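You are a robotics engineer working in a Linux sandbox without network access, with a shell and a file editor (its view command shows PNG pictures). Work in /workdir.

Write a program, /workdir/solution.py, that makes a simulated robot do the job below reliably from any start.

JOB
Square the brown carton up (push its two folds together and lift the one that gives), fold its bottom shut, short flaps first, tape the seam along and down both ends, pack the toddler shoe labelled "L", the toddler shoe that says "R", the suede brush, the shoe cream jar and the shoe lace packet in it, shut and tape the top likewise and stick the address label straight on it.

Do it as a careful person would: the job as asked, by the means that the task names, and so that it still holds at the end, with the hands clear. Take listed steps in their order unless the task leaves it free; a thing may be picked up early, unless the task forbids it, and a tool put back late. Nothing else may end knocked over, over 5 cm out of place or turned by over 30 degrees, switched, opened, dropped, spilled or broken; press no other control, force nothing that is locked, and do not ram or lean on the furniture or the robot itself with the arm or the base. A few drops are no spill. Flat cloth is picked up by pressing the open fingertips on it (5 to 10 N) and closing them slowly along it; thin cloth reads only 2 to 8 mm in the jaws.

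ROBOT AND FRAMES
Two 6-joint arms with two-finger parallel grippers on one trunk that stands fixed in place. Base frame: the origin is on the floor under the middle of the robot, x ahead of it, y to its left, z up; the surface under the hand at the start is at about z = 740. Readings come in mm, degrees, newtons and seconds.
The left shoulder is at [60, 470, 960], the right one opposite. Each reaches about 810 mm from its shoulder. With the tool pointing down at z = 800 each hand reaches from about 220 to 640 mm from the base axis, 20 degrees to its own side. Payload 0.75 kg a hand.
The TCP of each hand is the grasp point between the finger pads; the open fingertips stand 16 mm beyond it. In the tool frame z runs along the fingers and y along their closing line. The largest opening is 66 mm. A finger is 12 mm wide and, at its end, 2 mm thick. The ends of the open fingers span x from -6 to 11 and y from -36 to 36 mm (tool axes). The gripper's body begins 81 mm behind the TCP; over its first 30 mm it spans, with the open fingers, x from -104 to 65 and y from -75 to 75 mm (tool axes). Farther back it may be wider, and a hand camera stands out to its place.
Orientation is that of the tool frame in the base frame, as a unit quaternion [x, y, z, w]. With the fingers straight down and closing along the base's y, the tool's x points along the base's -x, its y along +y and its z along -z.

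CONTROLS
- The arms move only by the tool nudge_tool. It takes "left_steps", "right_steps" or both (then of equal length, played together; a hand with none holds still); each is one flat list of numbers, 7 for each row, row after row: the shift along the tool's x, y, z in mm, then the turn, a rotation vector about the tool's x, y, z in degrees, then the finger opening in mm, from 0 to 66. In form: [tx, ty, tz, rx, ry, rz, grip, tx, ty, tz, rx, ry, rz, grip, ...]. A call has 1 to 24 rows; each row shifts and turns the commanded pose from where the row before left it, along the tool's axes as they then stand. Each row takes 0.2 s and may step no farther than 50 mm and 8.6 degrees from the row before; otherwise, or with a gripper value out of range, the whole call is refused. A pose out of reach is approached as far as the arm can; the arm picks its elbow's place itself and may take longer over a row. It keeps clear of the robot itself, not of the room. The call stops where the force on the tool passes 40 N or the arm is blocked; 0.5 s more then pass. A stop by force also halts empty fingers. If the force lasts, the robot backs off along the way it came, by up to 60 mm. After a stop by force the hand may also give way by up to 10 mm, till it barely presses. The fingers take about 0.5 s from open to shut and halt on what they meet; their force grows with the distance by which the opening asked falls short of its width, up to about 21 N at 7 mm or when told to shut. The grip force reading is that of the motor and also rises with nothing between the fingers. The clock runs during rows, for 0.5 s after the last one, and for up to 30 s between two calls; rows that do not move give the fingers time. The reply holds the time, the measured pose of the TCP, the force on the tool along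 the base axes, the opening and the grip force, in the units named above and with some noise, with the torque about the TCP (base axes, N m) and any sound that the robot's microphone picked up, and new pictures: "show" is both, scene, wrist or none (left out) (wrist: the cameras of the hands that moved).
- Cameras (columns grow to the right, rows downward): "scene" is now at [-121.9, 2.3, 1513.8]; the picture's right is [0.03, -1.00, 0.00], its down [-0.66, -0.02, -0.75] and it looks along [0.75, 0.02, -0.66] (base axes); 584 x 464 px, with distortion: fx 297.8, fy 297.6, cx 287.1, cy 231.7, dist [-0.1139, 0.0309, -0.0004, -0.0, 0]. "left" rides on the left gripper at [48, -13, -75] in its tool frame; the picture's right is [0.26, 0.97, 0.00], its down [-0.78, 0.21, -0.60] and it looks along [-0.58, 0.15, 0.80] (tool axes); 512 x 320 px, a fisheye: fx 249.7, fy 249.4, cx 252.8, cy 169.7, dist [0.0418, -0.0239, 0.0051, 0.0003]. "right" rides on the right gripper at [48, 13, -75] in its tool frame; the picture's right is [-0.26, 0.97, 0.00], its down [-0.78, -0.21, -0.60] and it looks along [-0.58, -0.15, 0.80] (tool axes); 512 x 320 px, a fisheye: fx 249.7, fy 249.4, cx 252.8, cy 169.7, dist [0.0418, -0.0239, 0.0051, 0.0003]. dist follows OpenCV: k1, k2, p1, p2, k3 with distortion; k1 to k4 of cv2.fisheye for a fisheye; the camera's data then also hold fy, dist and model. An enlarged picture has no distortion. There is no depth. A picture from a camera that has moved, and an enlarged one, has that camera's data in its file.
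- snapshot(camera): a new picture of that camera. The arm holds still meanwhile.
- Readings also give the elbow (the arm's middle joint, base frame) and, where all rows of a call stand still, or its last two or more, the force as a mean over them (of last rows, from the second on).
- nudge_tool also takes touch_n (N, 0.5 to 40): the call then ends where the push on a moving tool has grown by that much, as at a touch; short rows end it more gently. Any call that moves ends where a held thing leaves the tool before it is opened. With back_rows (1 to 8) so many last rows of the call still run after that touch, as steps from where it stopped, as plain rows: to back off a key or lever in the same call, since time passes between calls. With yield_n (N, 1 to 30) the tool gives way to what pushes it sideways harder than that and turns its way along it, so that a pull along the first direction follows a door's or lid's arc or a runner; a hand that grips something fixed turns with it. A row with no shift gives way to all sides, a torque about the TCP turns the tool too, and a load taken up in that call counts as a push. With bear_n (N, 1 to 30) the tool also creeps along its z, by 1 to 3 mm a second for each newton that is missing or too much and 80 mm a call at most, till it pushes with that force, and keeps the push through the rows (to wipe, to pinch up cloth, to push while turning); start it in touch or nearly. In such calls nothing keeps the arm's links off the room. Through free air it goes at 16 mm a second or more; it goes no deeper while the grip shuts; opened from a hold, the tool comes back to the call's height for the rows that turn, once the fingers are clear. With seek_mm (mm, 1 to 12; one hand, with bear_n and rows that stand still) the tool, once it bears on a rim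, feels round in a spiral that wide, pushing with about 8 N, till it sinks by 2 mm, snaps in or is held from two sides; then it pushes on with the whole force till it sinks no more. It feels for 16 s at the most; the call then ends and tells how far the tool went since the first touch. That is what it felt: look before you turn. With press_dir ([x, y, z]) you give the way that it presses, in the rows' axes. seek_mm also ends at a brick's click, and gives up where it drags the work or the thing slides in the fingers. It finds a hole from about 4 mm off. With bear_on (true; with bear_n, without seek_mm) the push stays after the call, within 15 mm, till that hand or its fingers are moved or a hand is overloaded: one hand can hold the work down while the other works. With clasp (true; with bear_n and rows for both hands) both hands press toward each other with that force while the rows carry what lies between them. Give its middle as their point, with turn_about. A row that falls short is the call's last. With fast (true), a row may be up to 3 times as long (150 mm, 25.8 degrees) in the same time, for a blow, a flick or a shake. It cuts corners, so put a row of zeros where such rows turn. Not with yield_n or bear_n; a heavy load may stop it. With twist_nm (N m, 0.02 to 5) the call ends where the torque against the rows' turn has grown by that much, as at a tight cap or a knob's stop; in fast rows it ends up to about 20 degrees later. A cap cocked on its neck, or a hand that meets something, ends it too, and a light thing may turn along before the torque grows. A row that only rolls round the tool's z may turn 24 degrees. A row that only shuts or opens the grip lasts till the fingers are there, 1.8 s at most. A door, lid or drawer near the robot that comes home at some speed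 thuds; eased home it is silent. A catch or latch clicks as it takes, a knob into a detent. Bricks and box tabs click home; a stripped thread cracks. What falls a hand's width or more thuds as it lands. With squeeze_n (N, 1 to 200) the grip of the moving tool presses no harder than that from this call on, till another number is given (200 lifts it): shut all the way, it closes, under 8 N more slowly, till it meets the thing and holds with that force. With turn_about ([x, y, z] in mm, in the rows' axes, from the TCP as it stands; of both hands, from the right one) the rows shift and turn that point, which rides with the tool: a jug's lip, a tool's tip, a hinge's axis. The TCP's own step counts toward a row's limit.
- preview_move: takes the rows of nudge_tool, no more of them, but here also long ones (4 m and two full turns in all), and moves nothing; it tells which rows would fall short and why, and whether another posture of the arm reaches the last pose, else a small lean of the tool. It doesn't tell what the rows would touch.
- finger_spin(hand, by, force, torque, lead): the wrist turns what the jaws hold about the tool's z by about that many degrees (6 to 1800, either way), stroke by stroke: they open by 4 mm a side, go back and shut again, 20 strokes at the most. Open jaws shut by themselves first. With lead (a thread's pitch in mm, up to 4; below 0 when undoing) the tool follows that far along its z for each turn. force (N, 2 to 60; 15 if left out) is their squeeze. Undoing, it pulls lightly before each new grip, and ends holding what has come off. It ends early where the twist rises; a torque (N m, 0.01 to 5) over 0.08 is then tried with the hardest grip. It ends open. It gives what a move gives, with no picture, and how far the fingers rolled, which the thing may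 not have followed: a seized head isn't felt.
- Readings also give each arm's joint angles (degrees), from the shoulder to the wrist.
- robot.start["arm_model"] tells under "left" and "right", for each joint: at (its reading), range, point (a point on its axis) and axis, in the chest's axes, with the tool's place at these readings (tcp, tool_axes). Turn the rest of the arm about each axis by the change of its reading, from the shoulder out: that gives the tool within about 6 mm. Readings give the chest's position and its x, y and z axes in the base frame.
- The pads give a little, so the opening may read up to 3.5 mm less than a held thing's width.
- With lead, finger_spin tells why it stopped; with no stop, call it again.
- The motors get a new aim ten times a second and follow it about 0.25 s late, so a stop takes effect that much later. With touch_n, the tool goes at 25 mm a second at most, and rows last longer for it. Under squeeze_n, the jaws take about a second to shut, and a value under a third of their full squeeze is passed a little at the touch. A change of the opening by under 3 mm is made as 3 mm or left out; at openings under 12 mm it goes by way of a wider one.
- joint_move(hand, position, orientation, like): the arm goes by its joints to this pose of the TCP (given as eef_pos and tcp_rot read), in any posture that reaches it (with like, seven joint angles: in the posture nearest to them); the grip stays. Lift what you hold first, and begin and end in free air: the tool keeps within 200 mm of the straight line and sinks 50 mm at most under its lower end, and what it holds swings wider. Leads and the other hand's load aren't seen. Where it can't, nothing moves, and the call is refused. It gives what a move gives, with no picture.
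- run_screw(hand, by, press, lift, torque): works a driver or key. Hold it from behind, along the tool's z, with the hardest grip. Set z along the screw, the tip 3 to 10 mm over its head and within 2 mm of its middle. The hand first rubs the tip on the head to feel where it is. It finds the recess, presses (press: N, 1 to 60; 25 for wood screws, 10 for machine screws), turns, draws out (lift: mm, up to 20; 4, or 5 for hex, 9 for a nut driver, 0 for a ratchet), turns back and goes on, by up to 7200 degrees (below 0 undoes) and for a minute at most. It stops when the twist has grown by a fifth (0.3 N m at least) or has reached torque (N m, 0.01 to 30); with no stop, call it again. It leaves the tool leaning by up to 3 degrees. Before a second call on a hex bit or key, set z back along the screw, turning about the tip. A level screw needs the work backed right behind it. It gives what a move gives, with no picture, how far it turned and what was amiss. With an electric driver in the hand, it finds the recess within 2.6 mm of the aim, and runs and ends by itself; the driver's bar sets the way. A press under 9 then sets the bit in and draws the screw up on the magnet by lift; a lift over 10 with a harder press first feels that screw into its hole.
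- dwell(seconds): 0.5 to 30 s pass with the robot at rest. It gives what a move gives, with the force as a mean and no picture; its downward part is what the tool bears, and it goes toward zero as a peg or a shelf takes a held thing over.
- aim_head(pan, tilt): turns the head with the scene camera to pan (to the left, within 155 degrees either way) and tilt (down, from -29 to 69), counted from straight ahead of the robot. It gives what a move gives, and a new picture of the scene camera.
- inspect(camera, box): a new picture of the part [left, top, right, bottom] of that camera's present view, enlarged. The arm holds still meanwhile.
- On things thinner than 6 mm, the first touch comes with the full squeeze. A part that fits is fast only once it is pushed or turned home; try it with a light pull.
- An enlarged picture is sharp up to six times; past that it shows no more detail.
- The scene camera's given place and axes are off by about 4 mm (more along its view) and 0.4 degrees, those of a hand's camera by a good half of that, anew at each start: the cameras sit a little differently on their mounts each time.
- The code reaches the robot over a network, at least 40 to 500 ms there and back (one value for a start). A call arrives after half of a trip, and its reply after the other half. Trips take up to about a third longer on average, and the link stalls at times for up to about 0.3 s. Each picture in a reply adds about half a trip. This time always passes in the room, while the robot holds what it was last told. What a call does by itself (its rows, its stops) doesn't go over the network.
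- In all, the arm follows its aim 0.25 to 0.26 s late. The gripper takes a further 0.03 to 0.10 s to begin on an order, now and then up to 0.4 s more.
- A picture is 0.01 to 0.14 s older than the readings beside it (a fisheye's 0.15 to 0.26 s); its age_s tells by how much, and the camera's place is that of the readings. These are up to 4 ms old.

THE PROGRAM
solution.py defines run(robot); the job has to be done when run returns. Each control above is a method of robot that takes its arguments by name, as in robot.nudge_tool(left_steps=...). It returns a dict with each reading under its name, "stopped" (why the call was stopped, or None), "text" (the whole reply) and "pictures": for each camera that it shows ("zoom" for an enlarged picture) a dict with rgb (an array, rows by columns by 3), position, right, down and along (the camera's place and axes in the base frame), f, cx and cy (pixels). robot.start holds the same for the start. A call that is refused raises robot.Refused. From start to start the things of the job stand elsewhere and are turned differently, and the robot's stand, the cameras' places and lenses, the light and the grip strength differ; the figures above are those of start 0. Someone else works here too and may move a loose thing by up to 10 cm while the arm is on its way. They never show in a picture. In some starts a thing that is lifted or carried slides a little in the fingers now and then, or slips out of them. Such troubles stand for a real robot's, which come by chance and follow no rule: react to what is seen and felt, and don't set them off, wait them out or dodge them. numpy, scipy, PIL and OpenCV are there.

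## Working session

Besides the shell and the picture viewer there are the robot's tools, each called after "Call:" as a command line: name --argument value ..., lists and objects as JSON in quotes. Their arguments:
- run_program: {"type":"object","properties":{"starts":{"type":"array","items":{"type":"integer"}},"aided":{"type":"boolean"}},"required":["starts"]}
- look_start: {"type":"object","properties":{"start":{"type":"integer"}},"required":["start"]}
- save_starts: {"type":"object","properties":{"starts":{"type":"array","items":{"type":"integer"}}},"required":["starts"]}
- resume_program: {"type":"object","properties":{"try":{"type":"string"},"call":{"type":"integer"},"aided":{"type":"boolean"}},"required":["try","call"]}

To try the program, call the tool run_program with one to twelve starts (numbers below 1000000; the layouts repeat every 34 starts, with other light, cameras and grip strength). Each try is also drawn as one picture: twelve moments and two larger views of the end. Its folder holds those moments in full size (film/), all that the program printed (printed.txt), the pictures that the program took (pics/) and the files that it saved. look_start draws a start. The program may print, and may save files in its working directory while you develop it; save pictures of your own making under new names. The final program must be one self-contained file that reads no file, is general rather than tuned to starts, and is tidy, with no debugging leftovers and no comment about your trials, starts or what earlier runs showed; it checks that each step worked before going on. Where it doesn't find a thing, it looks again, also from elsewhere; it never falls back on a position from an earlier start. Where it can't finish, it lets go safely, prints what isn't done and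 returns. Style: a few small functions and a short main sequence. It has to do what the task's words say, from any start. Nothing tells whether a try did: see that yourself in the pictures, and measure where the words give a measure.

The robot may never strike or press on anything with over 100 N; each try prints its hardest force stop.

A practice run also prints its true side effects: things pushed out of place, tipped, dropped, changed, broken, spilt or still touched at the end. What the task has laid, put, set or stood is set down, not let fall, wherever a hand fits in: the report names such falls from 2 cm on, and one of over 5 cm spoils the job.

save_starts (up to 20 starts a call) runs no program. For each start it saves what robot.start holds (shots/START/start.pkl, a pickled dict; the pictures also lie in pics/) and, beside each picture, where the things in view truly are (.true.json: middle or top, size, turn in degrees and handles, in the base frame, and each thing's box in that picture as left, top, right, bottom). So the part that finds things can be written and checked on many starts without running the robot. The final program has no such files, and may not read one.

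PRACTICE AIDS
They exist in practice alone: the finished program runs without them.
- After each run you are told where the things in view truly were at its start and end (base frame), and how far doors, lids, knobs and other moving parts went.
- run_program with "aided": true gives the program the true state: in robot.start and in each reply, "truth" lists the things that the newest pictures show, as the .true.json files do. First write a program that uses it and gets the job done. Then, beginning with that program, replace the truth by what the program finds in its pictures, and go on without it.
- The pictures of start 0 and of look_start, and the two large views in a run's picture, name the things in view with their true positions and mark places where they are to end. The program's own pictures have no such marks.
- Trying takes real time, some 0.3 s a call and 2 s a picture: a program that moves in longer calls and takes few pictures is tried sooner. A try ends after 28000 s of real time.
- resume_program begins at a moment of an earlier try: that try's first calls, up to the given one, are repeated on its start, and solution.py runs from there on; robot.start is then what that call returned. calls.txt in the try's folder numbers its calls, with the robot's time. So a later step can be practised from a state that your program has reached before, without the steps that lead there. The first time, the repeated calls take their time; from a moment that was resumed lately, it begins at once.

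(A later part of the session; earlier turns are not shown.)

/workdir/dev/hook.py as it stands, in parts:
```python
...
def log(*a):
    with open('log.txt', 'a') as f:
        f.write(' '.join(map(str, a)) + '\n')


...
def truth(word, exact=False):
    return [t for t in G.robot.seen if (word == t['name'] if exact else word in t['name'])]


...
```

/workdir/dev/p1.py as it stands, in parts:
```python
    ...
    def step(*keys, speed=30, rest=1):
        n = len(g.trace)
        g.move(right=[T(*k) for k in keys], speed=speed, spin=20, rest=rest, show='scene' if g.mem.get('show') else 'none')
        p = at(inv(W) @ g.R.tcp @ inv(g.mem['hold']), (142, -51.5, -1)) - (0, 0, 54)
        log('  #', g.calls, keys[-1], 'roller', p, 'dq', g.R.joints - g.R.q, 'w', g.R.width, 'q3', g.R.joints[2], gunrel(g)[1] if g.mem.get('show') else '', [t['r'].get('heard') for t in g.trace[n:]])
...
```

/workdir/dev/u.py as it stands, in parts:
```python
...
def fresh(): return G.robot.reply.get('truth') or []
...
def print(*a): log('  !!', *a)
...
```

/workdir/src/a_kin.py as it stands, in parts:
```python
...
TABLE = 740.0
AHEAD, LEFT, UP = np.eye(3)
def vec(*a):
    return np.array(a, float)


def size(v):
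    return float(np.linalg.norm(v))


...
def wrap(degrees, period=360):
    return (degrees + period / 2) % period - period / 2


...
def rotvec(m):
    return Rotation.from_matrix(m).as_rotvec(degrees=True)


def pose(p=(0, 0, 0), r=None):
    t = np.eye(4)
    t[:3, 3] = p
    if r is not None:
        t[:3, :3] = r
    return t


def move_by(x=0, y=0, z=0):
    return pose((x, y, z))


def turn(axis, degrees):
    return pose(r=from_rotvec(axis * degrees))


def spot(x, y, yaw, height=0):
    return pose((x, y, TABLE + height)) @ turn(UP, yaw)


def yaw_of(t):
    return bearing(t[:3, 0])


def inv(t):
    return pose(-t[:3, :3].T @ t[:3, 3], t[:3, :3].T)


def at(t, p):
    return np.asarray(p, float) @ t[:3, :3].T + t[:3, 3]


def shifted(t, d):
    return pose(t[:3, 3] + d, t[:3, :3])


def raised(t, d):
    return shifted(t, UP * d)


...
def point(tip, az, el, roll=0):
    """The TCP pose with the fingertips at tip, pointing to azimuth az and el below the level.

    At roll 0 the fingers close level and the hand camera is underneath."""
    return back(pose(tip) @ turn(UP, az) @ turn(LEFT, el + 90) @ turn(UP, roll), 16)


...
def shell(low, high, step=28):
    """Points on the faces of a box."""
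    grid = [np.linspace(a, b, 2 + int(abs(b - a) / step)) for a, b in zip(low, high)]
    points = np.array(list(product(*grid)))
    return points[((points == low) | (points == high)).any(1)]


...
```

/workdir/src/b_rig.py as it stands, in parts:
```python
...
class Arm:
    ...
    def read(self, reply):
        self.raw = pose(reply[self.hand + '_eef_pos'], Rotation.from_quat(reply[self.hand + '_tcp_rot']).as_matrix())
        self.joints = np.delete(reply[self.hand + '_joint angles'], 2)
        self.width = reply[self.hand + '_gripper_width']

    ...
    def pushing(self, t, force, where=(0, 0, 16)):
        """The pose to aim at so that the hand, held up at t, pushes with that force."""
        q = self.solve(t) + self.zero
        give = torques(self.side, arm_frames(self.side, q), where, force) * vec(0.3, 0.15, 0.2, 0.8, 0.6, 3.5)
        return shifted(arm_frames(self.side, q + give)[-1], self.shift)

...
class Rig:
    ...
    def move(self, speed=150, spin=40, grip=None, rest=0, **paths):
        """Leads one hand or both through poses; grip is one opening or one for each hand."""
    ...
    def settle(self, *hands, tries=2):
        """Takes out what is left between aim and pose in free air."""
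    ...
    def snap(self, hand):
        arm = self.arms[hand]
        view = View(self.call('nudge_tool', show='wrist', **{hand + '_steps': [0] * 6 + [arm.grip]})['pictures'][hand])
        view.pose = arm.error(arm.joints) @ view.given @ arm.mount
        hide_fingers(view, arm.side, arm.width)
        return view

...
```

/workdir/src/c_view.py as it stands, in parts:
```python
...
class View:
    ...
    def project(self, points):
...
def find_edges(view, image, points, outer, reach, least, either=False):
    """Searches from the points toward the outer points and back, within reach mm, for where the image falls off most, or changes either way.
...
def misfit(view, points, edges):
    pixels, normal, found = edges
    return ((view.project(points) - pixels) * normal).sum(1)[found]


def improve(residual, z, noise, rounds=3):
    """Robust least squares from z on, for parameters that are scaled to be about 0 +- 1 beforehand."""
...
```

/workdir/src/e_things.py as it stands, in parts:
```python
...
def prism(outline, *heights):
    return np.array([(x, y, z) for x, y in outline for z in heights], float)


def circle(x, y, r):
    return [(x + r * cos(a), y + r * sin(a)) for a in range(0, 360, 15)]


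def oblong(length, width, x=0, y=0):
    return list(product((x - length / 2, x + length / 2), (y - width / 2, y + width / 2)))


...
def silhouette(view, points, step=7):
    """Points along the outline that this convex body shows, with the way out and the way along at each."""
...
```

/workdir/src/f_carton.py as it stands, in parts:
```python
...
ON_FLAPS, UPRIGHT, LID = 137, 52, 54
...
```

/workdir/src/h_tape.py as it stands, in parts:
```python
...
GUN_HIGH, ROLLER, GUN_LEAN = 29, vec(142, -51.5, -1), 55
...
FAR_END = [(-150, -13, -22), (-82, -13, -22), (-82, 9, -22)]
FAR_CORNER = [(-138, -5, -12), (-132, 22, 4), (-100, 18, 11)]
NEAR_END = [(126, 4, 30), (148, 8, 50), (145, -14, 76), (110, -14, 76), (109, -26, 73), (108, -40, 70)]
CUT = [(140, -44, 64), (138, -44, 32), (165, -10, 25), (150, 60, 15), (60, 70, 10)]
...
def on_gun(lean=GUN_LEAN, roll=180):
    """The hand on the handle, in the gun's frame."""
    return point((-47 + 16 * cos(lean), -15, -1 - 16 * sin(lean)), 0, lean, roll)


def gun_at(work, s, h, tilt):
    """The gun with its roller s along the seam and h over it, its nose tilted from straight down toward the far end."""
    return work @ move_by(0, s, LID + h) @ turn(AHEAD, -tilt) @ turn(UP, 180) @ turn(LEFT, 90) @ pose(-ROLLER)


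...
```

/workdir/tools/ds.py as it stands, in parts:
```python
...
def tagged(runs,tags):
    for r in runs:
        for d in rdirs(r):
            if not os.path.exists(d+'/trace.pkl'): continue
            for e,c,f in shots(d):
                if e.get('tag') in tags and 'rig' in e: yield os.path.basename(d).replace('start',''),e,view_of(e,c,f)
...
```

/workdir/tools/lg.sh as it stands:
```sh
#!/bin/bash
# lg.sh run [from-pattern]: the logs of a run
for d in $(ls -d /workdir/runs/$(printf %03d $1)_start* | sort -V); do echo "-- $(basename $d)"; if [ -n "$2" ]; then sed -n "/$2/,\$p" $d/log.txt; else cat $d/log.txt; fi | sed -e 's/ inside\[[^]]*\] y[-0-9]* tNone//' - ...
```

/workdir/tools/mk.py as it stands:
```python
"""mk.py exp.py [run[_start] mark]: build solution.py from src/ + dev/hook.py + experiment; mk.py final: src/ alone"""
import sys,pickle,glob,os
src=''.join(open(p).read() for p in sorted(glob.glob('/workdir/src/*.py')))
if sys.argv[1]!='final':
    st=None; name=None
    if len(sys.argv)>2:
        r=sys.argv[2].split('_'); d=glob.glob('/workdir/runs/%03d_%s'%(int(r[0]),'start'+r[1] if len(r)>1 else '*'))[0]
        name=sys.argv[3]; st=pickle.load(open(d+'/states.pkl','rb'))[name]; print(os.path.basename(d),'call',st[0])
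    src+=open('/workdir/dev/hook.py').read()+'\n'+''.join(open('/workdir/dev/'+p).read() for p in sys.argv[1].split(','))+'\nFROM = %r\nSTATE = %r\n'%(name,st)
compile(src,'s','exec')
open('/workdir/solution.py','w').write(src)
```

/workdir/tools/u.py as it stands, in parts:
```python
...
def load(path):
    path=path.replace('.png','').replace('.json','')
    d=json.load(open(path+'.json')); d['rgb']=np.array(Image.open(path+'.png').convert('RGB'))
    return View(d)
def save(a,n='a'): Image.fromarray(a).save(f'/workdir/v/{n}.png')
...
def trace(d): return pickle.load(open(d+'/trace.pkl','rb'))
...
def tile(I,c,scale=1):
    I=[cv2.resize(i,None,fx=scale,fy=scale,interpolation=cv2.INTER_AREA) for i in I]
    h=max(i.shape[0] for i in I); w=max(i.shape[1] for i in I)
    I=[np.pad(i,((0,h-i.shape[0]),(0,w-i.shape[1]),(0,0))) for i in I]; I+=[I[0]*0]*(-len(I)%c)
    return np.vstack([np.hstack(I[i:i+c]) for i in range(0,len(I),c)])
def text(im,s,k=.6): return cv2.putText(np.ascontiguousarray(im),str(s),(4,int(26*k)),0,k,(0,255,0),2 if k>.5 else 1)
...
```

```bash
cd /workdir && cat > dev/tp.py <<'E'
# ---- where the roller truly is
def true_gun(g):
    t = [t for t in fresh() if t['name'] == 'red tape gun']
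    if not t: return None
    t = t[0]; H = g.right.tcp @ inv(on_gun()); c, h = at(inv(H), t['centre']), at(inv(H), t['handles'][0])
    d = c - h; pitch = -np.degrees(np.arctan2(d[2], d[0])); yaw = np.degrees(np.arcsin(d[1] / size(d))) - 10.2
    return H @ pose(c) @ turn(LEFT, pitch) @ turn(UP, yaw), np.r_[c, pitch, yaw]
def true_work(g, work):
    t = truth('brown carton', True)
    if t: TW[0] = spot(*t[0]['centre'][:2], yaw_of(work) + wrap(t[0]['yaw'] + 90 - yaw_of(work), 180), work[2, 3] - TABLE) @ move_by(86.7)
    return work if TW[0] is None else TW[0]
TW = [None]
def tell(g, work, key=''):
    g.snap('right'); g.robot.trace[-1].update(tag='rolling', guess=work); r = true_gun(g); W = true_work(g, work)
    if r is None: log('    ', key, 'unseen', g.heard); return
    L = inv(W) @ r[0]
    log('    ', key, 'roller', at(L, ROLLER) - (0, 0, LID), 'axis', np.degrees(L[1:3, 2]), 'tilt %.0f' % np.degrees(np.arctan2(-L[1, 0], -L[2, 0])), 'hand', r[1], 'w', g.right.width, 'W', (inv(work) @ W)[:2, 3], g.heard)
E
cat > dev/x7.py <<'E'
UNTIL = 'tape1'
def roll_tape(rig, work, hold):
    arm = rig.right
    def roll(keys, speed=40, force=0):
        for key in keys:
            rig.heard = ''
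            rig.move(right=arm.pushing(gun_at(work, *key) @ hold, -force * UP, at(inv(hold), ROLLER)), speed=speed, spin=25, rest=1)
            tell(rig, work, key)
    beside = lambda h: work @ point((55, -10, LID + h), 185, 30, 180)
    roll(FAR_END[:1], 80)
    rig.settle('right')
    roll(FAR_END[1:2])
    roll(FAR_END[2:], 30)
    roll(FAR_CORNER, 60)
    roll([(s, 11, 12) for s in (-98, -70, -45, -15)], force=13)
    rig.move(left=[raised(rig.left.aim, 35), beside(25)])
    rig.move(left=beside(-14), speed=40)
    roll([(s, 11, 12) for s in (15, 45, 75, 112)], force=13)
    roll(NEAR_END[:3], 60)
    roll(NEAR_END[3:4])
    roll(NEAR_END[4:], 30)
    roll(CUT[:2], 50)
    roll(CUT[2:], 90)
    rig.move(left=[beside(40), shifted(beside(120), 140 * work[:3, 0])])
def attempt(rig, what, step):
    step(rig); return True
E
python3 tools/mk.py u.py,tp.py,x7.py 79 long1
```

```text
079_start12 call 126
```

Call:
resume_program --try "079_start12" --call 126 --aided true

```text
start 12: the program ran to its end; ended at 412 s after 96 calls; force stops 0; side effects: none; picture: runs/080_start12/film.png
truly, at the start (base frame, mm): brown carton middle [441.0, 100.0, 742.0], turned -90.0 degrees; toddler shoe middle [371.0, 385.0, 762.0], turned 0.0 degrees; brown carton inside top [396.0, 100.0, 828.0], turned -90.0 degrees; toddler shoe middle [669.0, 396.0, 762.0], turned -71.0 degrees; suede brush middle [504.0, 267.0, 754.0], turned -34.0 degrees; shoe cream jar middle [558.0, 453.0, 759.0], turned -73.0 degrees; shoe lace packet middle [606.0, 263.0, 751.0], turned -88.0 degrees; address label middle [511.0, -450.0, 815.0], turned -90.0 degrees; brown carton back bottom flap middle [347.0, -70.0, 752.0], turned to 0.0 degrees (shut 90.0, open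 0.0); brown carton back wall middle [441.0, -70.0, 752.0], turned to 178.0 degrees (shut 90.0, open 0.0); brown carton front bottom flap middle [347.0, 100.0, 742.0], turned to 0.0 degrees (shut 90.0, open 0.0); brown carton back top flap middle [535.0, -70.0, 752.0], turned to 0.0 degrees (shut 90.0, open 0.0); brown carton left bottom flap middle [351.0, 135.0, 749.0], turned to 0.0 degrees (shut 90.0, open 0.0); brown carton left wall middle [441.0, 135.0, 749.0], turned to 2.0 degrees (shut 90.0, open 0.0); red tape gun middle [455.0, -298.0, 769.0], turned 5.0 degrees; brown carton front top flap middle [535.0, 100.0, 742.0], turned to 0.0 degrees (shut 90.0, open 0.0)
truly, at the end (base frame, mm): brown carton middle [344.0, -106.0, 876.0], turned -27.0 degrees; toddler shoe middle [371.0, 385.0, 762.0], turned 0.0 degrees; toddler shoe middle [669.0, 396.0, 762.0], turned -71.0 degrees; suede brush middle [504.0, 268.0, 754.0], turned -33.0 degrees; shoe cream jar middle [558.0, 453.0, 759.0], turned -73.0 degrees; shoe lace packet middle [606.0, 264.0, 751.0], turned -89.0 degrees; address label middle [511.0, -450.0, 815.0], turned -90.0 degrees; brown carton right wall middle [493.0, -83.0, 876.0], turned to 89.1 degrees (shut 90.0, open 0.0); brown carton right bottom flap middle [455.0, -63.0, 925.0], turned to 88.0 degrees (shut 90.0, open 0.0); brown carton front bottom flap middle [360.0, -75.0, 953.0], turned to 53.0 degrees (shut 90.0, open 0.0); brown carton right top flap middle [493.0, -83.0, 787.0], turned to -0.0 degrees (shut 90.0, open 0.0); brown carton back bottom flap middle [409.0, 19.0, 954.0], turned to 51.1 degrees (shut 90.0, open 0.0); red tape gun middle [472.0, -293.0, 769.0], turned 5.0 degrees; brown carton back wall middle [424.0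, 49.0, 876.0], turned to 90.8 degrees (shut 90.0, open 0.0); brown carton front top flap middle [345.0, -105.0, 783.0], turned to 1.3 degrees (shut 90.0, open 0.0); brown carton left bottom flap middle [314.0, 6.0, 925.0], turned to 88.1 degrees (shut 90.0, open 0.0)
truly, parts that move: brown carton back bottom flap turns from 90 (shut) to 0 (open) degrees: 0 at the start, -2.5 to 90.3 on the way, 51.1 at the end; brown carton back wall turns from 90 (shut) to 0 (open) degrees: 178 at the start, 84.8 to 178 on the way, 90.8 at the end; brown carton front bottom flap turns from 90 (shut) to 0 (open) degrees: 0 at the start, -1.6 to 90.3 on the way, 53 at the end; brown carton back top flap turns from 90 (shut) to 0 (open) degrees: 0 at the start, -0.2 to 2.6 on the way, 0.6 at the end; brown carton left bottom flap turns from 90 (shut) to 0 (open) degrees: 0 at the start, 0 to 119.4 on the way, 88.1 at the end; brown carton left wall turns from 90 (shut) to 0 (open) degrees: 2 at the start, 2 to 95.2 on the way, 89.1 at the end; brown carton front top flap turns from 90 (shut) to 0 (open) degrees: 0 at the start, -1.4 to 4.3 on the way, 1.3 at the end; brown carton left top flap turns from 90 (shut) to 0 (open) degrees: 0 at the start, 0 to 0.1 on the way, 0 at the end
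```

```bash
cd /workdir && tools/lg.sh 80 | grep -v "^   [fn] "
```

```text
-- 080_start12
     (-150, -13, -22) roller [  11.9 -146.3  -18.1] axis [0.6 0.8] tilt -22 hand [  1.3   0.7 -14.6   0.8  -0.1] w 21.8 W [-2.  -2.5] 
     (-82, -13, -22) roller [  -4.3 -139.2  -39.7] axis [-0.3  4.3] tilt -7 hand [  0.2  10.4 -12.4  -3.5  12.8] w 25.5 W [-2.  -2.5] rip
     (-82, 9, -22) roller [  -3.6 -139.2  -17.2] axis [-1.1  4.4] tilt -5 hand [  0.2  10.2 -12.4  -4.2  14.1] w 25.7 W [-2.  -2.5] 
     (-138, -5, -12) roller [  -9.8 -139.4  -11.3] axis [-0.4  7.3] tilt -11 hand [ 7.1  1.4 -7.6 -6.5  0.7] w 21.8 W [-2.  -2.5] 
     (-132, 22, 4) roller [ -12.  -133.3   17.3] axis [1.2 7.4] tilt 5 hand [ 6.6  1.3 -7.4 -6.4  0.8] w 21.8 W [-2.  -2.5] 
     (-100, 18, 11) roller [ -12.4 -100.    13.7] axis [2.2 7.4] tilt 11 hand [ 6.8  1.5 -6.8 -6.5  0.2] w 21.8 W [-2.  -2.5] 
     (-98, 11, 12) roller [-14.4 -99.3  10.1] axis [2.2 6.9] tilt 13 hand [ 6.7  1.4 -6.9 -6.3  0.4] w 21.8 W [-2.  -2.5] 
     (-70, 11, 12) roller [-16.7 -78.9   9.7] axis [2.  6.9] tilt 14 hand [ 7.2  1.7 -7.8 -5.8  0.7] w 21.8 W [-2.  -2.5] 
     (-45, 11, 12) roller [-14.8 -53.2   9.7] axis [1.7 6.4] tilt 14 hand [ 7.1  1.1 -7.5 -5.6  0.5] w 21.8 W [-2.  -2.5] 
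     (-15, 11, 12) roller [-14.9 -24.7   9.5] axis [2.  6.6] tilt 14 hand [ 7.3  2.1 -6.9 -5.7  1.2] w 21.8 W [-2.  -2.5] snap
     (15, 11, 12) roller [-13.9   5.7   9.8] axis [1.9 7. ] tilt 14 hand [ 7.4  1.7 -6.9 -6.2  0.8] w 21.8 W [-2.  -2.5] 
     (45, 11, 12) roller [-14.1  35.6   9.7] axis [2.2 6.8] tilt 14 hand [ 7.8  1.8 -6.8 -5.8  0.9] w 21.8 W [-2.  -2.5] 
     (75, 11, 12) roller [-15.2  64.3   9.7] axis [2.2 6.8] tilt 14 hand [ 7.9  1.8 -6.5 -6.   0.9] w 21.8 W [-2.  -2.5] 
     (112, 11, 12) roller [-10.8  97.1   9.6] axis [2.1 7.2] tilt 15 hand [ 7.8  2.  -6.2 -6.5  1.1] w 21.8 W [-2.  -2.5] 
     (126, 4, 30) roller [-11.  114.9  10. ] axis [4.5 6.9] tilt 33 hand [ 7.4  2.4 -5.1 -7.4  1.9] w 21.8 W [-2.  -2.5] 
     (148, 8, 50) roller [-13.8 143.8   4.8] axis [7.4 5.7] tilt 50 hand [ 8.1  0.9 -4.1 -7.5  0.4] w 21.8 W [-2.  -2.5] 
     (145, -14, 76) roller [-15.7 139.5 -15.9] axis [9.6 2.7] tilt 76 hand [ 8.   0.2 -3.3 -8.1 -0.1] w 21.8 W [-2.  -2.5] 
     (110, -14, 76) roller [-35.7 136.4 -47.3] axis [15.   3.6] tilt 64 hand [ 10.8  -8.3   2.8 -14.8 -11. ] w 24.7 W [-2.  -2.5] 
     (109, -26, 73) roller [-35.9 136.1 -56.7] axis [15.   4.5] tilt 61 hand [ 10.5  -7.8   3.1 -14.8 -10.8] w 24.7 W [-2.  -2.5] 
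     (108, -40, 70) roller [-35.1 137.  -71.4] axis [14.5  5. ] tilt 58 hand [ 10.1  -8.9   2.1 -14.4 -11.3] w 24.7 W [-2.  -2.5] 
     (140, -44, 64) roller [-33.  163.6 -67.9] axis [14.5  6.6] tilt 52 hand [ 10.9  -8.3   2.5 -14.6 -11.2] w 24.7 W [-2.  -2.5] 
     (138, -44, 32) roller [-36.9 190.4 -54.8] axis [ 8.8 13.8] tilt 20 hand [ 10.6  -7.9   3.1 -15.5 -11.2] w 24.7 W [ -2.8 -11.9] 
     (165, -10, 25) roller [-19.7 203.1 -16.5] axis [ 5.4 10.3] tilt 16 hand [ 11.5  -6.4  -1.8 -10.6  -9. ] w 24.2 W [ -2.8 -11.9] 
     (150, 60, 15) roller [-16.4 177.5  57. ] axis [3.2 9.3] tilt 10 hand [10.7 -3.4 -2.9 -9.3 -5.2] w 22.9 W [ -2.8 -11.9] 
     (60, 70, 10) roller [-12.4  81.2  64.3] axis [2.1 8.2] tilt 7 hand [10.7 -2.2 -5.3 -7.8 -3.3] w 22.4 W [ -2.8 -11.9] 
     T tape1 Fb=53 Kb=51 Rb=88 Rw=89 [344, -106, 876] y-27 t90
== tape1 call 222 t 411.4
== end call 222 t 411.4
```

```bash
cd /workdir && cat > tools/gfit.py <<'E'
exec(open('/workdir/tools/ds.py').read())
def truth_gun(e):
    t=[t for t in e['r'].get('truth',[]) if t['name']=='red tape gun']
    if not t: return None
    t=t[0]; H=e['tcp']['right']@inv(on_gun()); c,h=at(inv(H),t['centre']),at(inv(H),t['handles'][0])
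    d=c-h; return np.r_[c,-np.degrees(np.arctan2(d[2],d[0])),np.degrees(np.arcsin(d[1]/size(d)))-10.2]
def rel(x): return pose(x[:3])@turn(LEFT,x[3])@turn(UP,x[4])
def data(runs): return [(n,e,v,truth_gun(e)) for n,e,v in tagged(runs,('gun grasped','gun lifted','gun used','rolling')) if truth_gun(e) is not None]
E
cat > /tmp/a.py <<'E'
exec(open('/workdir/tools/gfit.py').read())
D=data([79,80]); I=[]
for n,e,v,x in [D[i] for i in (0,1,4,8,13,25)]:
    G=e['tcp']['right']@inv(on_gun())@rel(x); im=v.rgb.copy()
    for part in (prism(oblong(125,19,-89.5,-17),-17,16),prism(circle(37,9,55),-24,23),prism(circle(37,9,38),23)):
        on,_=silhouette(v,at(G,part),3)
        for p in v.project(on): cv2.circle(im,tuple(int(a) for a in p),1,(0,255,0),-1)
    I.append(text(im,f'{n} {e["n"]} {x.round()}',.5))
save(tile(I,3))
E
python3 /tmp/a.py
```

```text
(no output)
```

View /workdir/v/a.png

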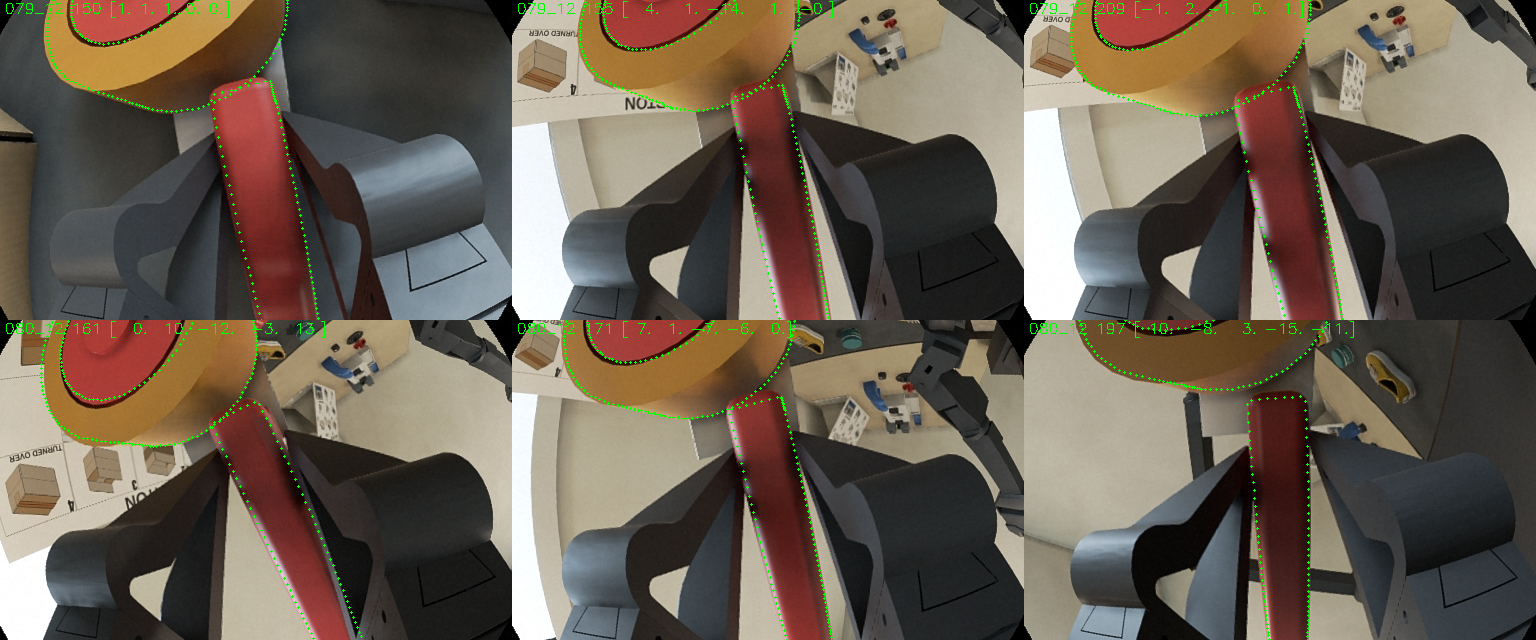

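```bash
cd /workdir && cat > /tmp/b.py <<'E'
exec(open('/workdir/tools/gfit.py').read())
from scipy.optimize import least_squares
D=data([79,80]); 
def rounded(low,high,r):
    return np.vstack([shell(vec(*low)+r*d,vec(*high)-r*d,999) for d in (vec(0,1,1),vec(1,0,1),vec(1,1,0),vec(.42,.42,.42),vec(1,.3,.3),vec(.3,1,.3),vec(.3,.3,1))])
def parts(p): return [rounded((-153,p[1]-p[2],-p[3]),(p[0],p[1]+p[2],p[3]),p[4]),prism(circle(p[5],p[6],p[7]),p[8]),prism(circle(p[5],p[6],p[9]),-p[10],p[10])]
def images(v):
    r,g,b=cv2.split(cv2.GaussianBlur(v.rgb,(0,0),.8).astype(np.float32)+12)
    red=np.clip((r-g)/(r+g)*3-.4,0,1); return red,red,np.clip((r-b)/(r+b)*2.5-.3,0,1)
p0=vec(-25,-16.5,10.5,17,4,37,9,38,23,55,23.5); p=p0.copy()
for it in range(3):
    E=[]
    for n,e,v,x in D:
        v.hidden[:]=0; G=e['tcp']['right']@inv(on_gun())@rel(x); row=[]
        for part,im in zip(parts(p),images(v)):
            on,outer=silhouette(v,at(G,part),3); px,nrm,ok=find_edges(v,im,on,outer,2.5,.2); row.append(px[ok])
        E.append((v,G,row))
    def res(p):
        out=[]
        for v,G,row in E:
            for part,px in zip(parts(p),row):
                on,_=silhouette(v,at(G,part),3); c=v.project(on).astype(np.float32)
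                out+=[cv2.pointPolygonTest(c,(float(a),float(b)),True) for a,b in px[::2]]
        return np.r_[out,(p-p0)]
    p=least_squares(res,p,loss='soft_l1',diff_step=2e-2,max_nfev=5).x; r=res(p); print(p,np.median(abs(r)),len(r))
E
time python3 /tmp/b.py
```

```text
[-23.2 -16.8   9.4  18.    3.6  36.1  10.6  38.3  24.3  54.5  23.9] 1.2672185351655292 2432
[-25.2 -17.5   8.6  20.9   2.   33.8   9.8  36.9  25.8  52.9  26. ] 1.1784735896953848 2644
[-25.  -17.6   8.6  22.3   3.3  33.5   9.7  36.7  26.1  52.6  26.3] 1.1452769584544655 2687
real	0m24.341s
user	0m23.074s
sys	0m0.358s
```

```bash
cd /workdir && cat > /tmp/c.py <<'E'
exec(open('/workdir/tools/gfit.py').read())
D=data([int(a) for a in sys.argv[1:]])
def fit(view,tcp,guess,P):
    r, g, b = cv2.split(cv2.GaussianBlur(view.rgb, (0, 0), 0.8).astype(np.float32) + 12)
    red, vivid = np.clip(3 * (r - g) / (r + g) - 0.4, 0, 1), np.clip(2.5 * (r - b) / (r + b) - 0.3, 0, 1)
    placed = lambda z: tcp @ inv(guess) @ move_by(*z[:3] * (10, 2, 10) - (45, 15, 0)) @ turn(LEFT, 8 * z[3]) @ turn(UP, 5 * z[4]) @ move_by(45, 15)
    z = np.zeros(5)
    for reach in (14, 9, 5, 3, 2, 1.5):
        outlines = [silhouette(view, at(placed(z), part), 3) for part in P]
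        edges = [find_edges(view, image, on, outer, reach, 0.15) for image, (on, outer) in zip((red, red, vivid), outlines)]
        own = [at(inv(placed(z)), on) for on, _ in outlines]
        residual = lambda z: np.concatenate([misfit(view, at(placed(z), p), e) for p, e in zip(own, edges)])
        z = improve(residual, z, reach, rounds=2)
    return placed(z),(abs(residual(z))<2).sum()
def handle(x,y,w,h,r): return np.vstack([prism(oblong(x+153-2*a,w-2*b,(x-153)/2,y),-(h-c),h-c) for a,b,c in ((0,r,r),(r,0,r),(r,r,0),(.42*r,)*3)])
for P in ([handle(-24,-16.8,19.5,17.5,4),prism(circle(36.5,9,38),24),prism(circle(36.5,9,55),-24,24)],[handle(-24.5,-16.8,20,18,5),prism(circle(36.5,9,38),24),prism(circle(36.5,9,55),-24,24)]):
  R=[]
  for n,e,v,x in D:
    v.hidden[:]=0; t0=time.time(); G,k=fit(v,e['tcp']['right'],on_gun(),P); T=e['tcp']['right']@inv(on_gun())@rel(x); d=inv(T)@G
    R.append(np.r_[at(d,ROLLER)-ROLLER,at(d,(-45,-15,0))-(-45,-15,0),rotvec(d[:3,:3])[1:],k])
    if size(R[-1][:3])>6: print(n,e['n'],x,R[-1])
  print('mean',np.mean(R,0),'sd',np.std(R,0),'min k',np.min(R,0)[-1],'%.2fs'%(time.time()-t0))
E
python3 /tmp/c.py 79 80
```

```text
mean [  0.1   1.3   1.7  -0.1   0.4  -0.4  -0.6   0.3 143.4] sd [ 1.5  1.9  1.6  1.2  0.5  0.9  0.5  0.6 20. ] min k 87.0 0.07s
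079_12 155 [  3.7   0.9 -14.4   0.5  -0.2] [  3.4   5.8  -0.7   2.4   0.2  -1.2  -0.1   1.7 136. ]
mean [  0.3   1.6   1.4   0.1   0.6  -0.8  -0.7   0.3 137.8] sd [ 1.6  2.   1.8  1.3  0.5  1.   0.7  0.7 19.7] min k 85.0 0.07s
```

```bash
cd /workdir && python3 tools/tv.py 79 12 186 232 | cut -c1-200
```

```text
186 joint old_left_long/go/swing |l [406 153 1072] off [1 0 -3] F [-7 3 -1] q3 98 q5 81 |r [297 -490 1075] off [0 0 1] F [0 0 2] q3 114 q5 84   
187 joint old_left_long/go/swing |r [397 -103 1031] off [0 -2 -1] F [-6 -4 0] q3 93 q5 56   
188 inspe ong/unmoved/dev_f/zoom Fb=53 Kb=53 Lb=88 Lw=90 Rb=88 [345, -105, 876] y-27 t90  
189 nudge pt/seal/fold_left_long |l [380 68 1036] off [1 0 1] F [-6 4 0] q3 97 q5 70 |r [397 -103 1001] off [-2 0 -2] F [1 1 4] q3 97 q5 52   
190 nudge /fold_left_long/settle   
191 nudge /fold_left_long/settle   
192 nudge pt/seal/fold_left_long |r [408 -81 933] off [3 2 12] F [0 -2 10] q3 97 q5 45   
193 nudge pt/seal/fold_left_long |l [339 -10 922] off [8 10 39] F [-5 7 3] q3 96 q5 57   
194 nudge pt/seal/fold_left_long   
195 nudge pt/seal/fold_left_long |r [387 -244 1036] off [1 1 0] F [7 2 1] q3 108 q5 67   
196 inspe aps/confirm/dev_f/zoom Fb=90 Kb=90 Lb=90 Lw=89 Rb=90 [345, -109, 876] y-26 t90  
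197 joint t_gun/look_at/go/swing |r [472 -342 926] off [0 0 -1] F [1 -1 4] q3 109 q5 44   
198 nudge ook_closely/dev_f/snap Fb=90 Kb=90 Lb=90 Lw=89 Rb=90 [345, -109, 876] y-26 t90  
199 joint eal/grasp_gun/go/swing |r [376 -314 841] off [1 0 2] F [6 4 -2] q3 141 q5 16   
200 nudge sp_gun/peek/dev_f/snap Fb=90 Kb=90 Lb=90 Lw=89 Rb=90 [345, -109, 876] y-26 t90  
201 nudge attempt/seal/grasp_gun |r [398 -312 810] off [0 0 1] F [-5 -1 3] q3 138 q5 15   
202 nudge attempt/seal/grasp_gun |r [428 -309 768] off [0 1 0] F [-5 -2 3] q3 132 q5 17   
203 nudge seal/grasp_gun/jaws   
204 nudge ft_gun/peek/dev_f/snap Fb=90 Kb=90 Lb=90 Lw=88 Rb=90 [345, -109, 876] y-26 t90  
205 nudge attempt/seal/lift_gun |r [436 -309 917] off [2 -1 -3] F [-7 -2 -4] q3 79 q5 93   
206 nudge attempt/seal/lift_gun |r [569 -123 1153] off [-1 0 6] F [-4 -2 -9] q3 44 q5 67   
207 nudge seal/lift_gun/settle   
208 nudge seal/lift_gun/settle   
209 nudge ft_gun/peek/dev_f/snap Fb=90 Kb=90 Lb=90 Lw=88 Rb=90 [344, -109, 876] y-26 t90  
210 nudge seal/roll_tape/roll |r [607 -142 1079] off [0 1 -6] F [-4 -1 -3] q3 37 q5 73   
211 nudge seal/roll_tape/settle   
212 nudge seal/roll_tape/settle   
213 nudge seal/roll_tape/roll |l [339 -10 922] off [6 -5 16] F [0 2 4] q3 94 q5 53 |r [546 -111 1079] off [56 -25 -43] F [-14 -4 -8] q3 45 q5 70   stopped in row 4 (right hand): the force on the tool 
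214 joint or_else/put_gun/swing |l [345 -13 937] off [1 0 0] F [2 0 2] q3 94 q5 53 |r [602 -137 1035] off [0 0 2] F [-7 -3 -7] q3 45 q5 70   
215 nudge attempt/withdraw |l [356 26 953] off [1 -4 15] F [7 -8 0] q3 98 q5 57   
216 nudge attempt/withdraw |l [356 26 1033] off [2 -3 10] F [0 -2 -4] q3 92 q5 59   
217 joint withdraw/park/go/swing |l [297 490 1075] off [-1 -1 2] F [6 0 3] q3 117 q5 82   
218 nudge attempt/withdraw/jaws  thud 
219 joint withdraw/park/go/swing |r [297 -490 1075] off [-1 1 2] F [5 0 3] q3 114 q5 85   
220 inspe k_at_carton/dev_f/zoom Kb=53 Lb=89 Lw=88 [283, -37, 876] y-36 t90  
221 joint dev_g/carry/go/swing |l [423 160 1006] off [0 1 -2] F [-10 3 0] q3 79 q5 95   
222 joint dev_g/carry/go/swing |r [243 -87 1021] off [1 0 -2] F [2 1 1] q3 133 q5 -13   
223 inspe rry/unmoved/dev_f/zoom Fb=53 Kb=53 Kt=1 Lb=89 Lw=88 Rb=89 [283, -37, 876] y-36 t90  
224 nudge in_reach/dev_g/carry |l [405 135 876] off [-1 2 -3] F [-3 2 2] q3 85 q5 86 |r [260 -63 891] off [-1 0 -2] F [-3 -6 4] q3 136 q5 -30   
225 nudge dev_g/carry/settle   
226 nudge dev_g/carry/settle   
227 nudge in_reach/dev_g/carry |l [387 110 876] off [14 13 1] F [17 11 -5] q3 87 q5 82 |r [279 -37 891] off [-7 -4 -10] F [-13 -22 3] q3 130 q5 -27   
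228 nudge in_reach/dev_g/carry |l [418 71 892] off [16 15 -3] F [-2 17 3] q3 81 q5 76 |r [332 -90 907] off [-1 -5 -5] F [-1 -4 -4] q3 133 q5 -25   
229 nudge in_reach/dev_g/carry |l [418 71 870] off [18 12 13] F [1 18 12] q3 81 q5 76 |r [332 -90 885] off [0 -7 -8] F [-5 -13 5] q3 133 q5 -29   
230 nudge in_reach/dev_g/carry |l [435 103 874] off [3 -1 7] F [-8 3 1] q3 80 q5 79 |r [315 -122 889] off [1 2 2] F [3 6 -4] q3 140 q5 -32   
231 nudge in_reach/dev_g/carry |l [451 134 1050] off [0 -1 1] F [4 -2 -4] q3 71 q5 90 |r [298 -153 1065] off [1 0 2] F [-2 2 -3] q3 131 q5 -17   
232 inspe k_at_carton/dev_f/zoom Fb=53 Ft=1 Kb=53 Kt=-1 Lb=89 Lw=88 Rb=89 [343, -90, 876] y-26 t90  
```

```bash
cd /workdir && python3 - <<'E'
import pickle,glob,collections
C=collections.Counter()
for f in sorted(glob.glob('runs/0[4-8]*/trace.pkl')):
    try: T=pickle.load(open(f,'rb'))
    except Exception as e: continue
    h=[(e.get('n'),e['r'].get('heard')) for e in T if isinstance(e,dict) and 'r' in e and e['r'].get('heard')]
    for n,x in h: C.update(x.split(', '))
    if any('snap' in x for _,x in h): print(f.split('/')[1],[(n,x.replace('rip','r').replace(', ','')) for n,x in h][-9:])
print(C)
ex=[e['r']['text'] for e in pickle.load(open('runs/079_start12/trace.pkl','rb')) if e['n'] in (160,171)]
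for t in ex: print([l for l in t.split('\n') if 'snap' in l])
E
```

```text
043_start12 [(158, 'r'), (162, 'snap')]
044_start12 [(153, 'r'), (154, 'r'), (156, 'rr'), (159, 'rrrr'), (160, 'rr'), (162, 'rr'), (170, 'snap')]
047_start12 [(122, 'r'), (123, 'snap'), (124, 'r'), (126, 'rrr'), (135, 'snap')]
048_start12 [(126, 'rrr'), (131, 'r'), (133, 'r'), (144, 'snap')]
058_start12 [(354, 'r'), (356, 'snapr'), (359, 'snapr'), (363, 'snap')]
059_start12 [(353, 'r'), (354, 'r'), (358, 'rr'), (359, 'rr'), (360, 'r'), (366, 'r'), (367, 'r'), (368, 'snapr'), (374, 'snap')]
060_start12 [(360, 'r'), (362, 'snap')]
061_start12 [(353, 'r'), (358, 'r'), (359, 'r'), (360, 'snap')]
062_start12 [(352, 'r'), (355, 'r'), (356, 'r'), (358, 'r'), (362, 'snap')]
073_start12 [(162, 'snaprrr'), (165, 'snaprr'), (166, 'r'), (173, 'snap'), (382, 'r'), (386, 'snaprrr'), (389, 'rrrr'), (392, 'r'), (394, 'snap')]
074_start12 [(181, 'r'), (182, 'r'), (184, 'r'), (188, 'r'), (192, 'r'), (193, 'r'), (194, 'r'), (196, 'r'), (197, 'r')]
075_start12 [(175, 'r'), (177, 'r'), (179, 'r'), (180, 'rr'), (181, 'r'), (182, 'r'), (192, 'r'), (194, 'r'), (200, 'snap')]
076_start27 [(152, 'r'), (154, 'r'), (157, 'r'), (159, 'rr'), (162, 'rrr'), (165, 'r'), (172, 'snap')]
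079_start12 [(157, 'r'), (160, 'snap'), (164, 'rr'), (166, 'r'), (171, 'snap'), (218, 'thud')]
080_start12 [(160, 'r'), (176, 'snap')]
Counter({'rip': 108, 'snap': 24, 'thud': 2})
['heard: snap']
['heard: snap']
```

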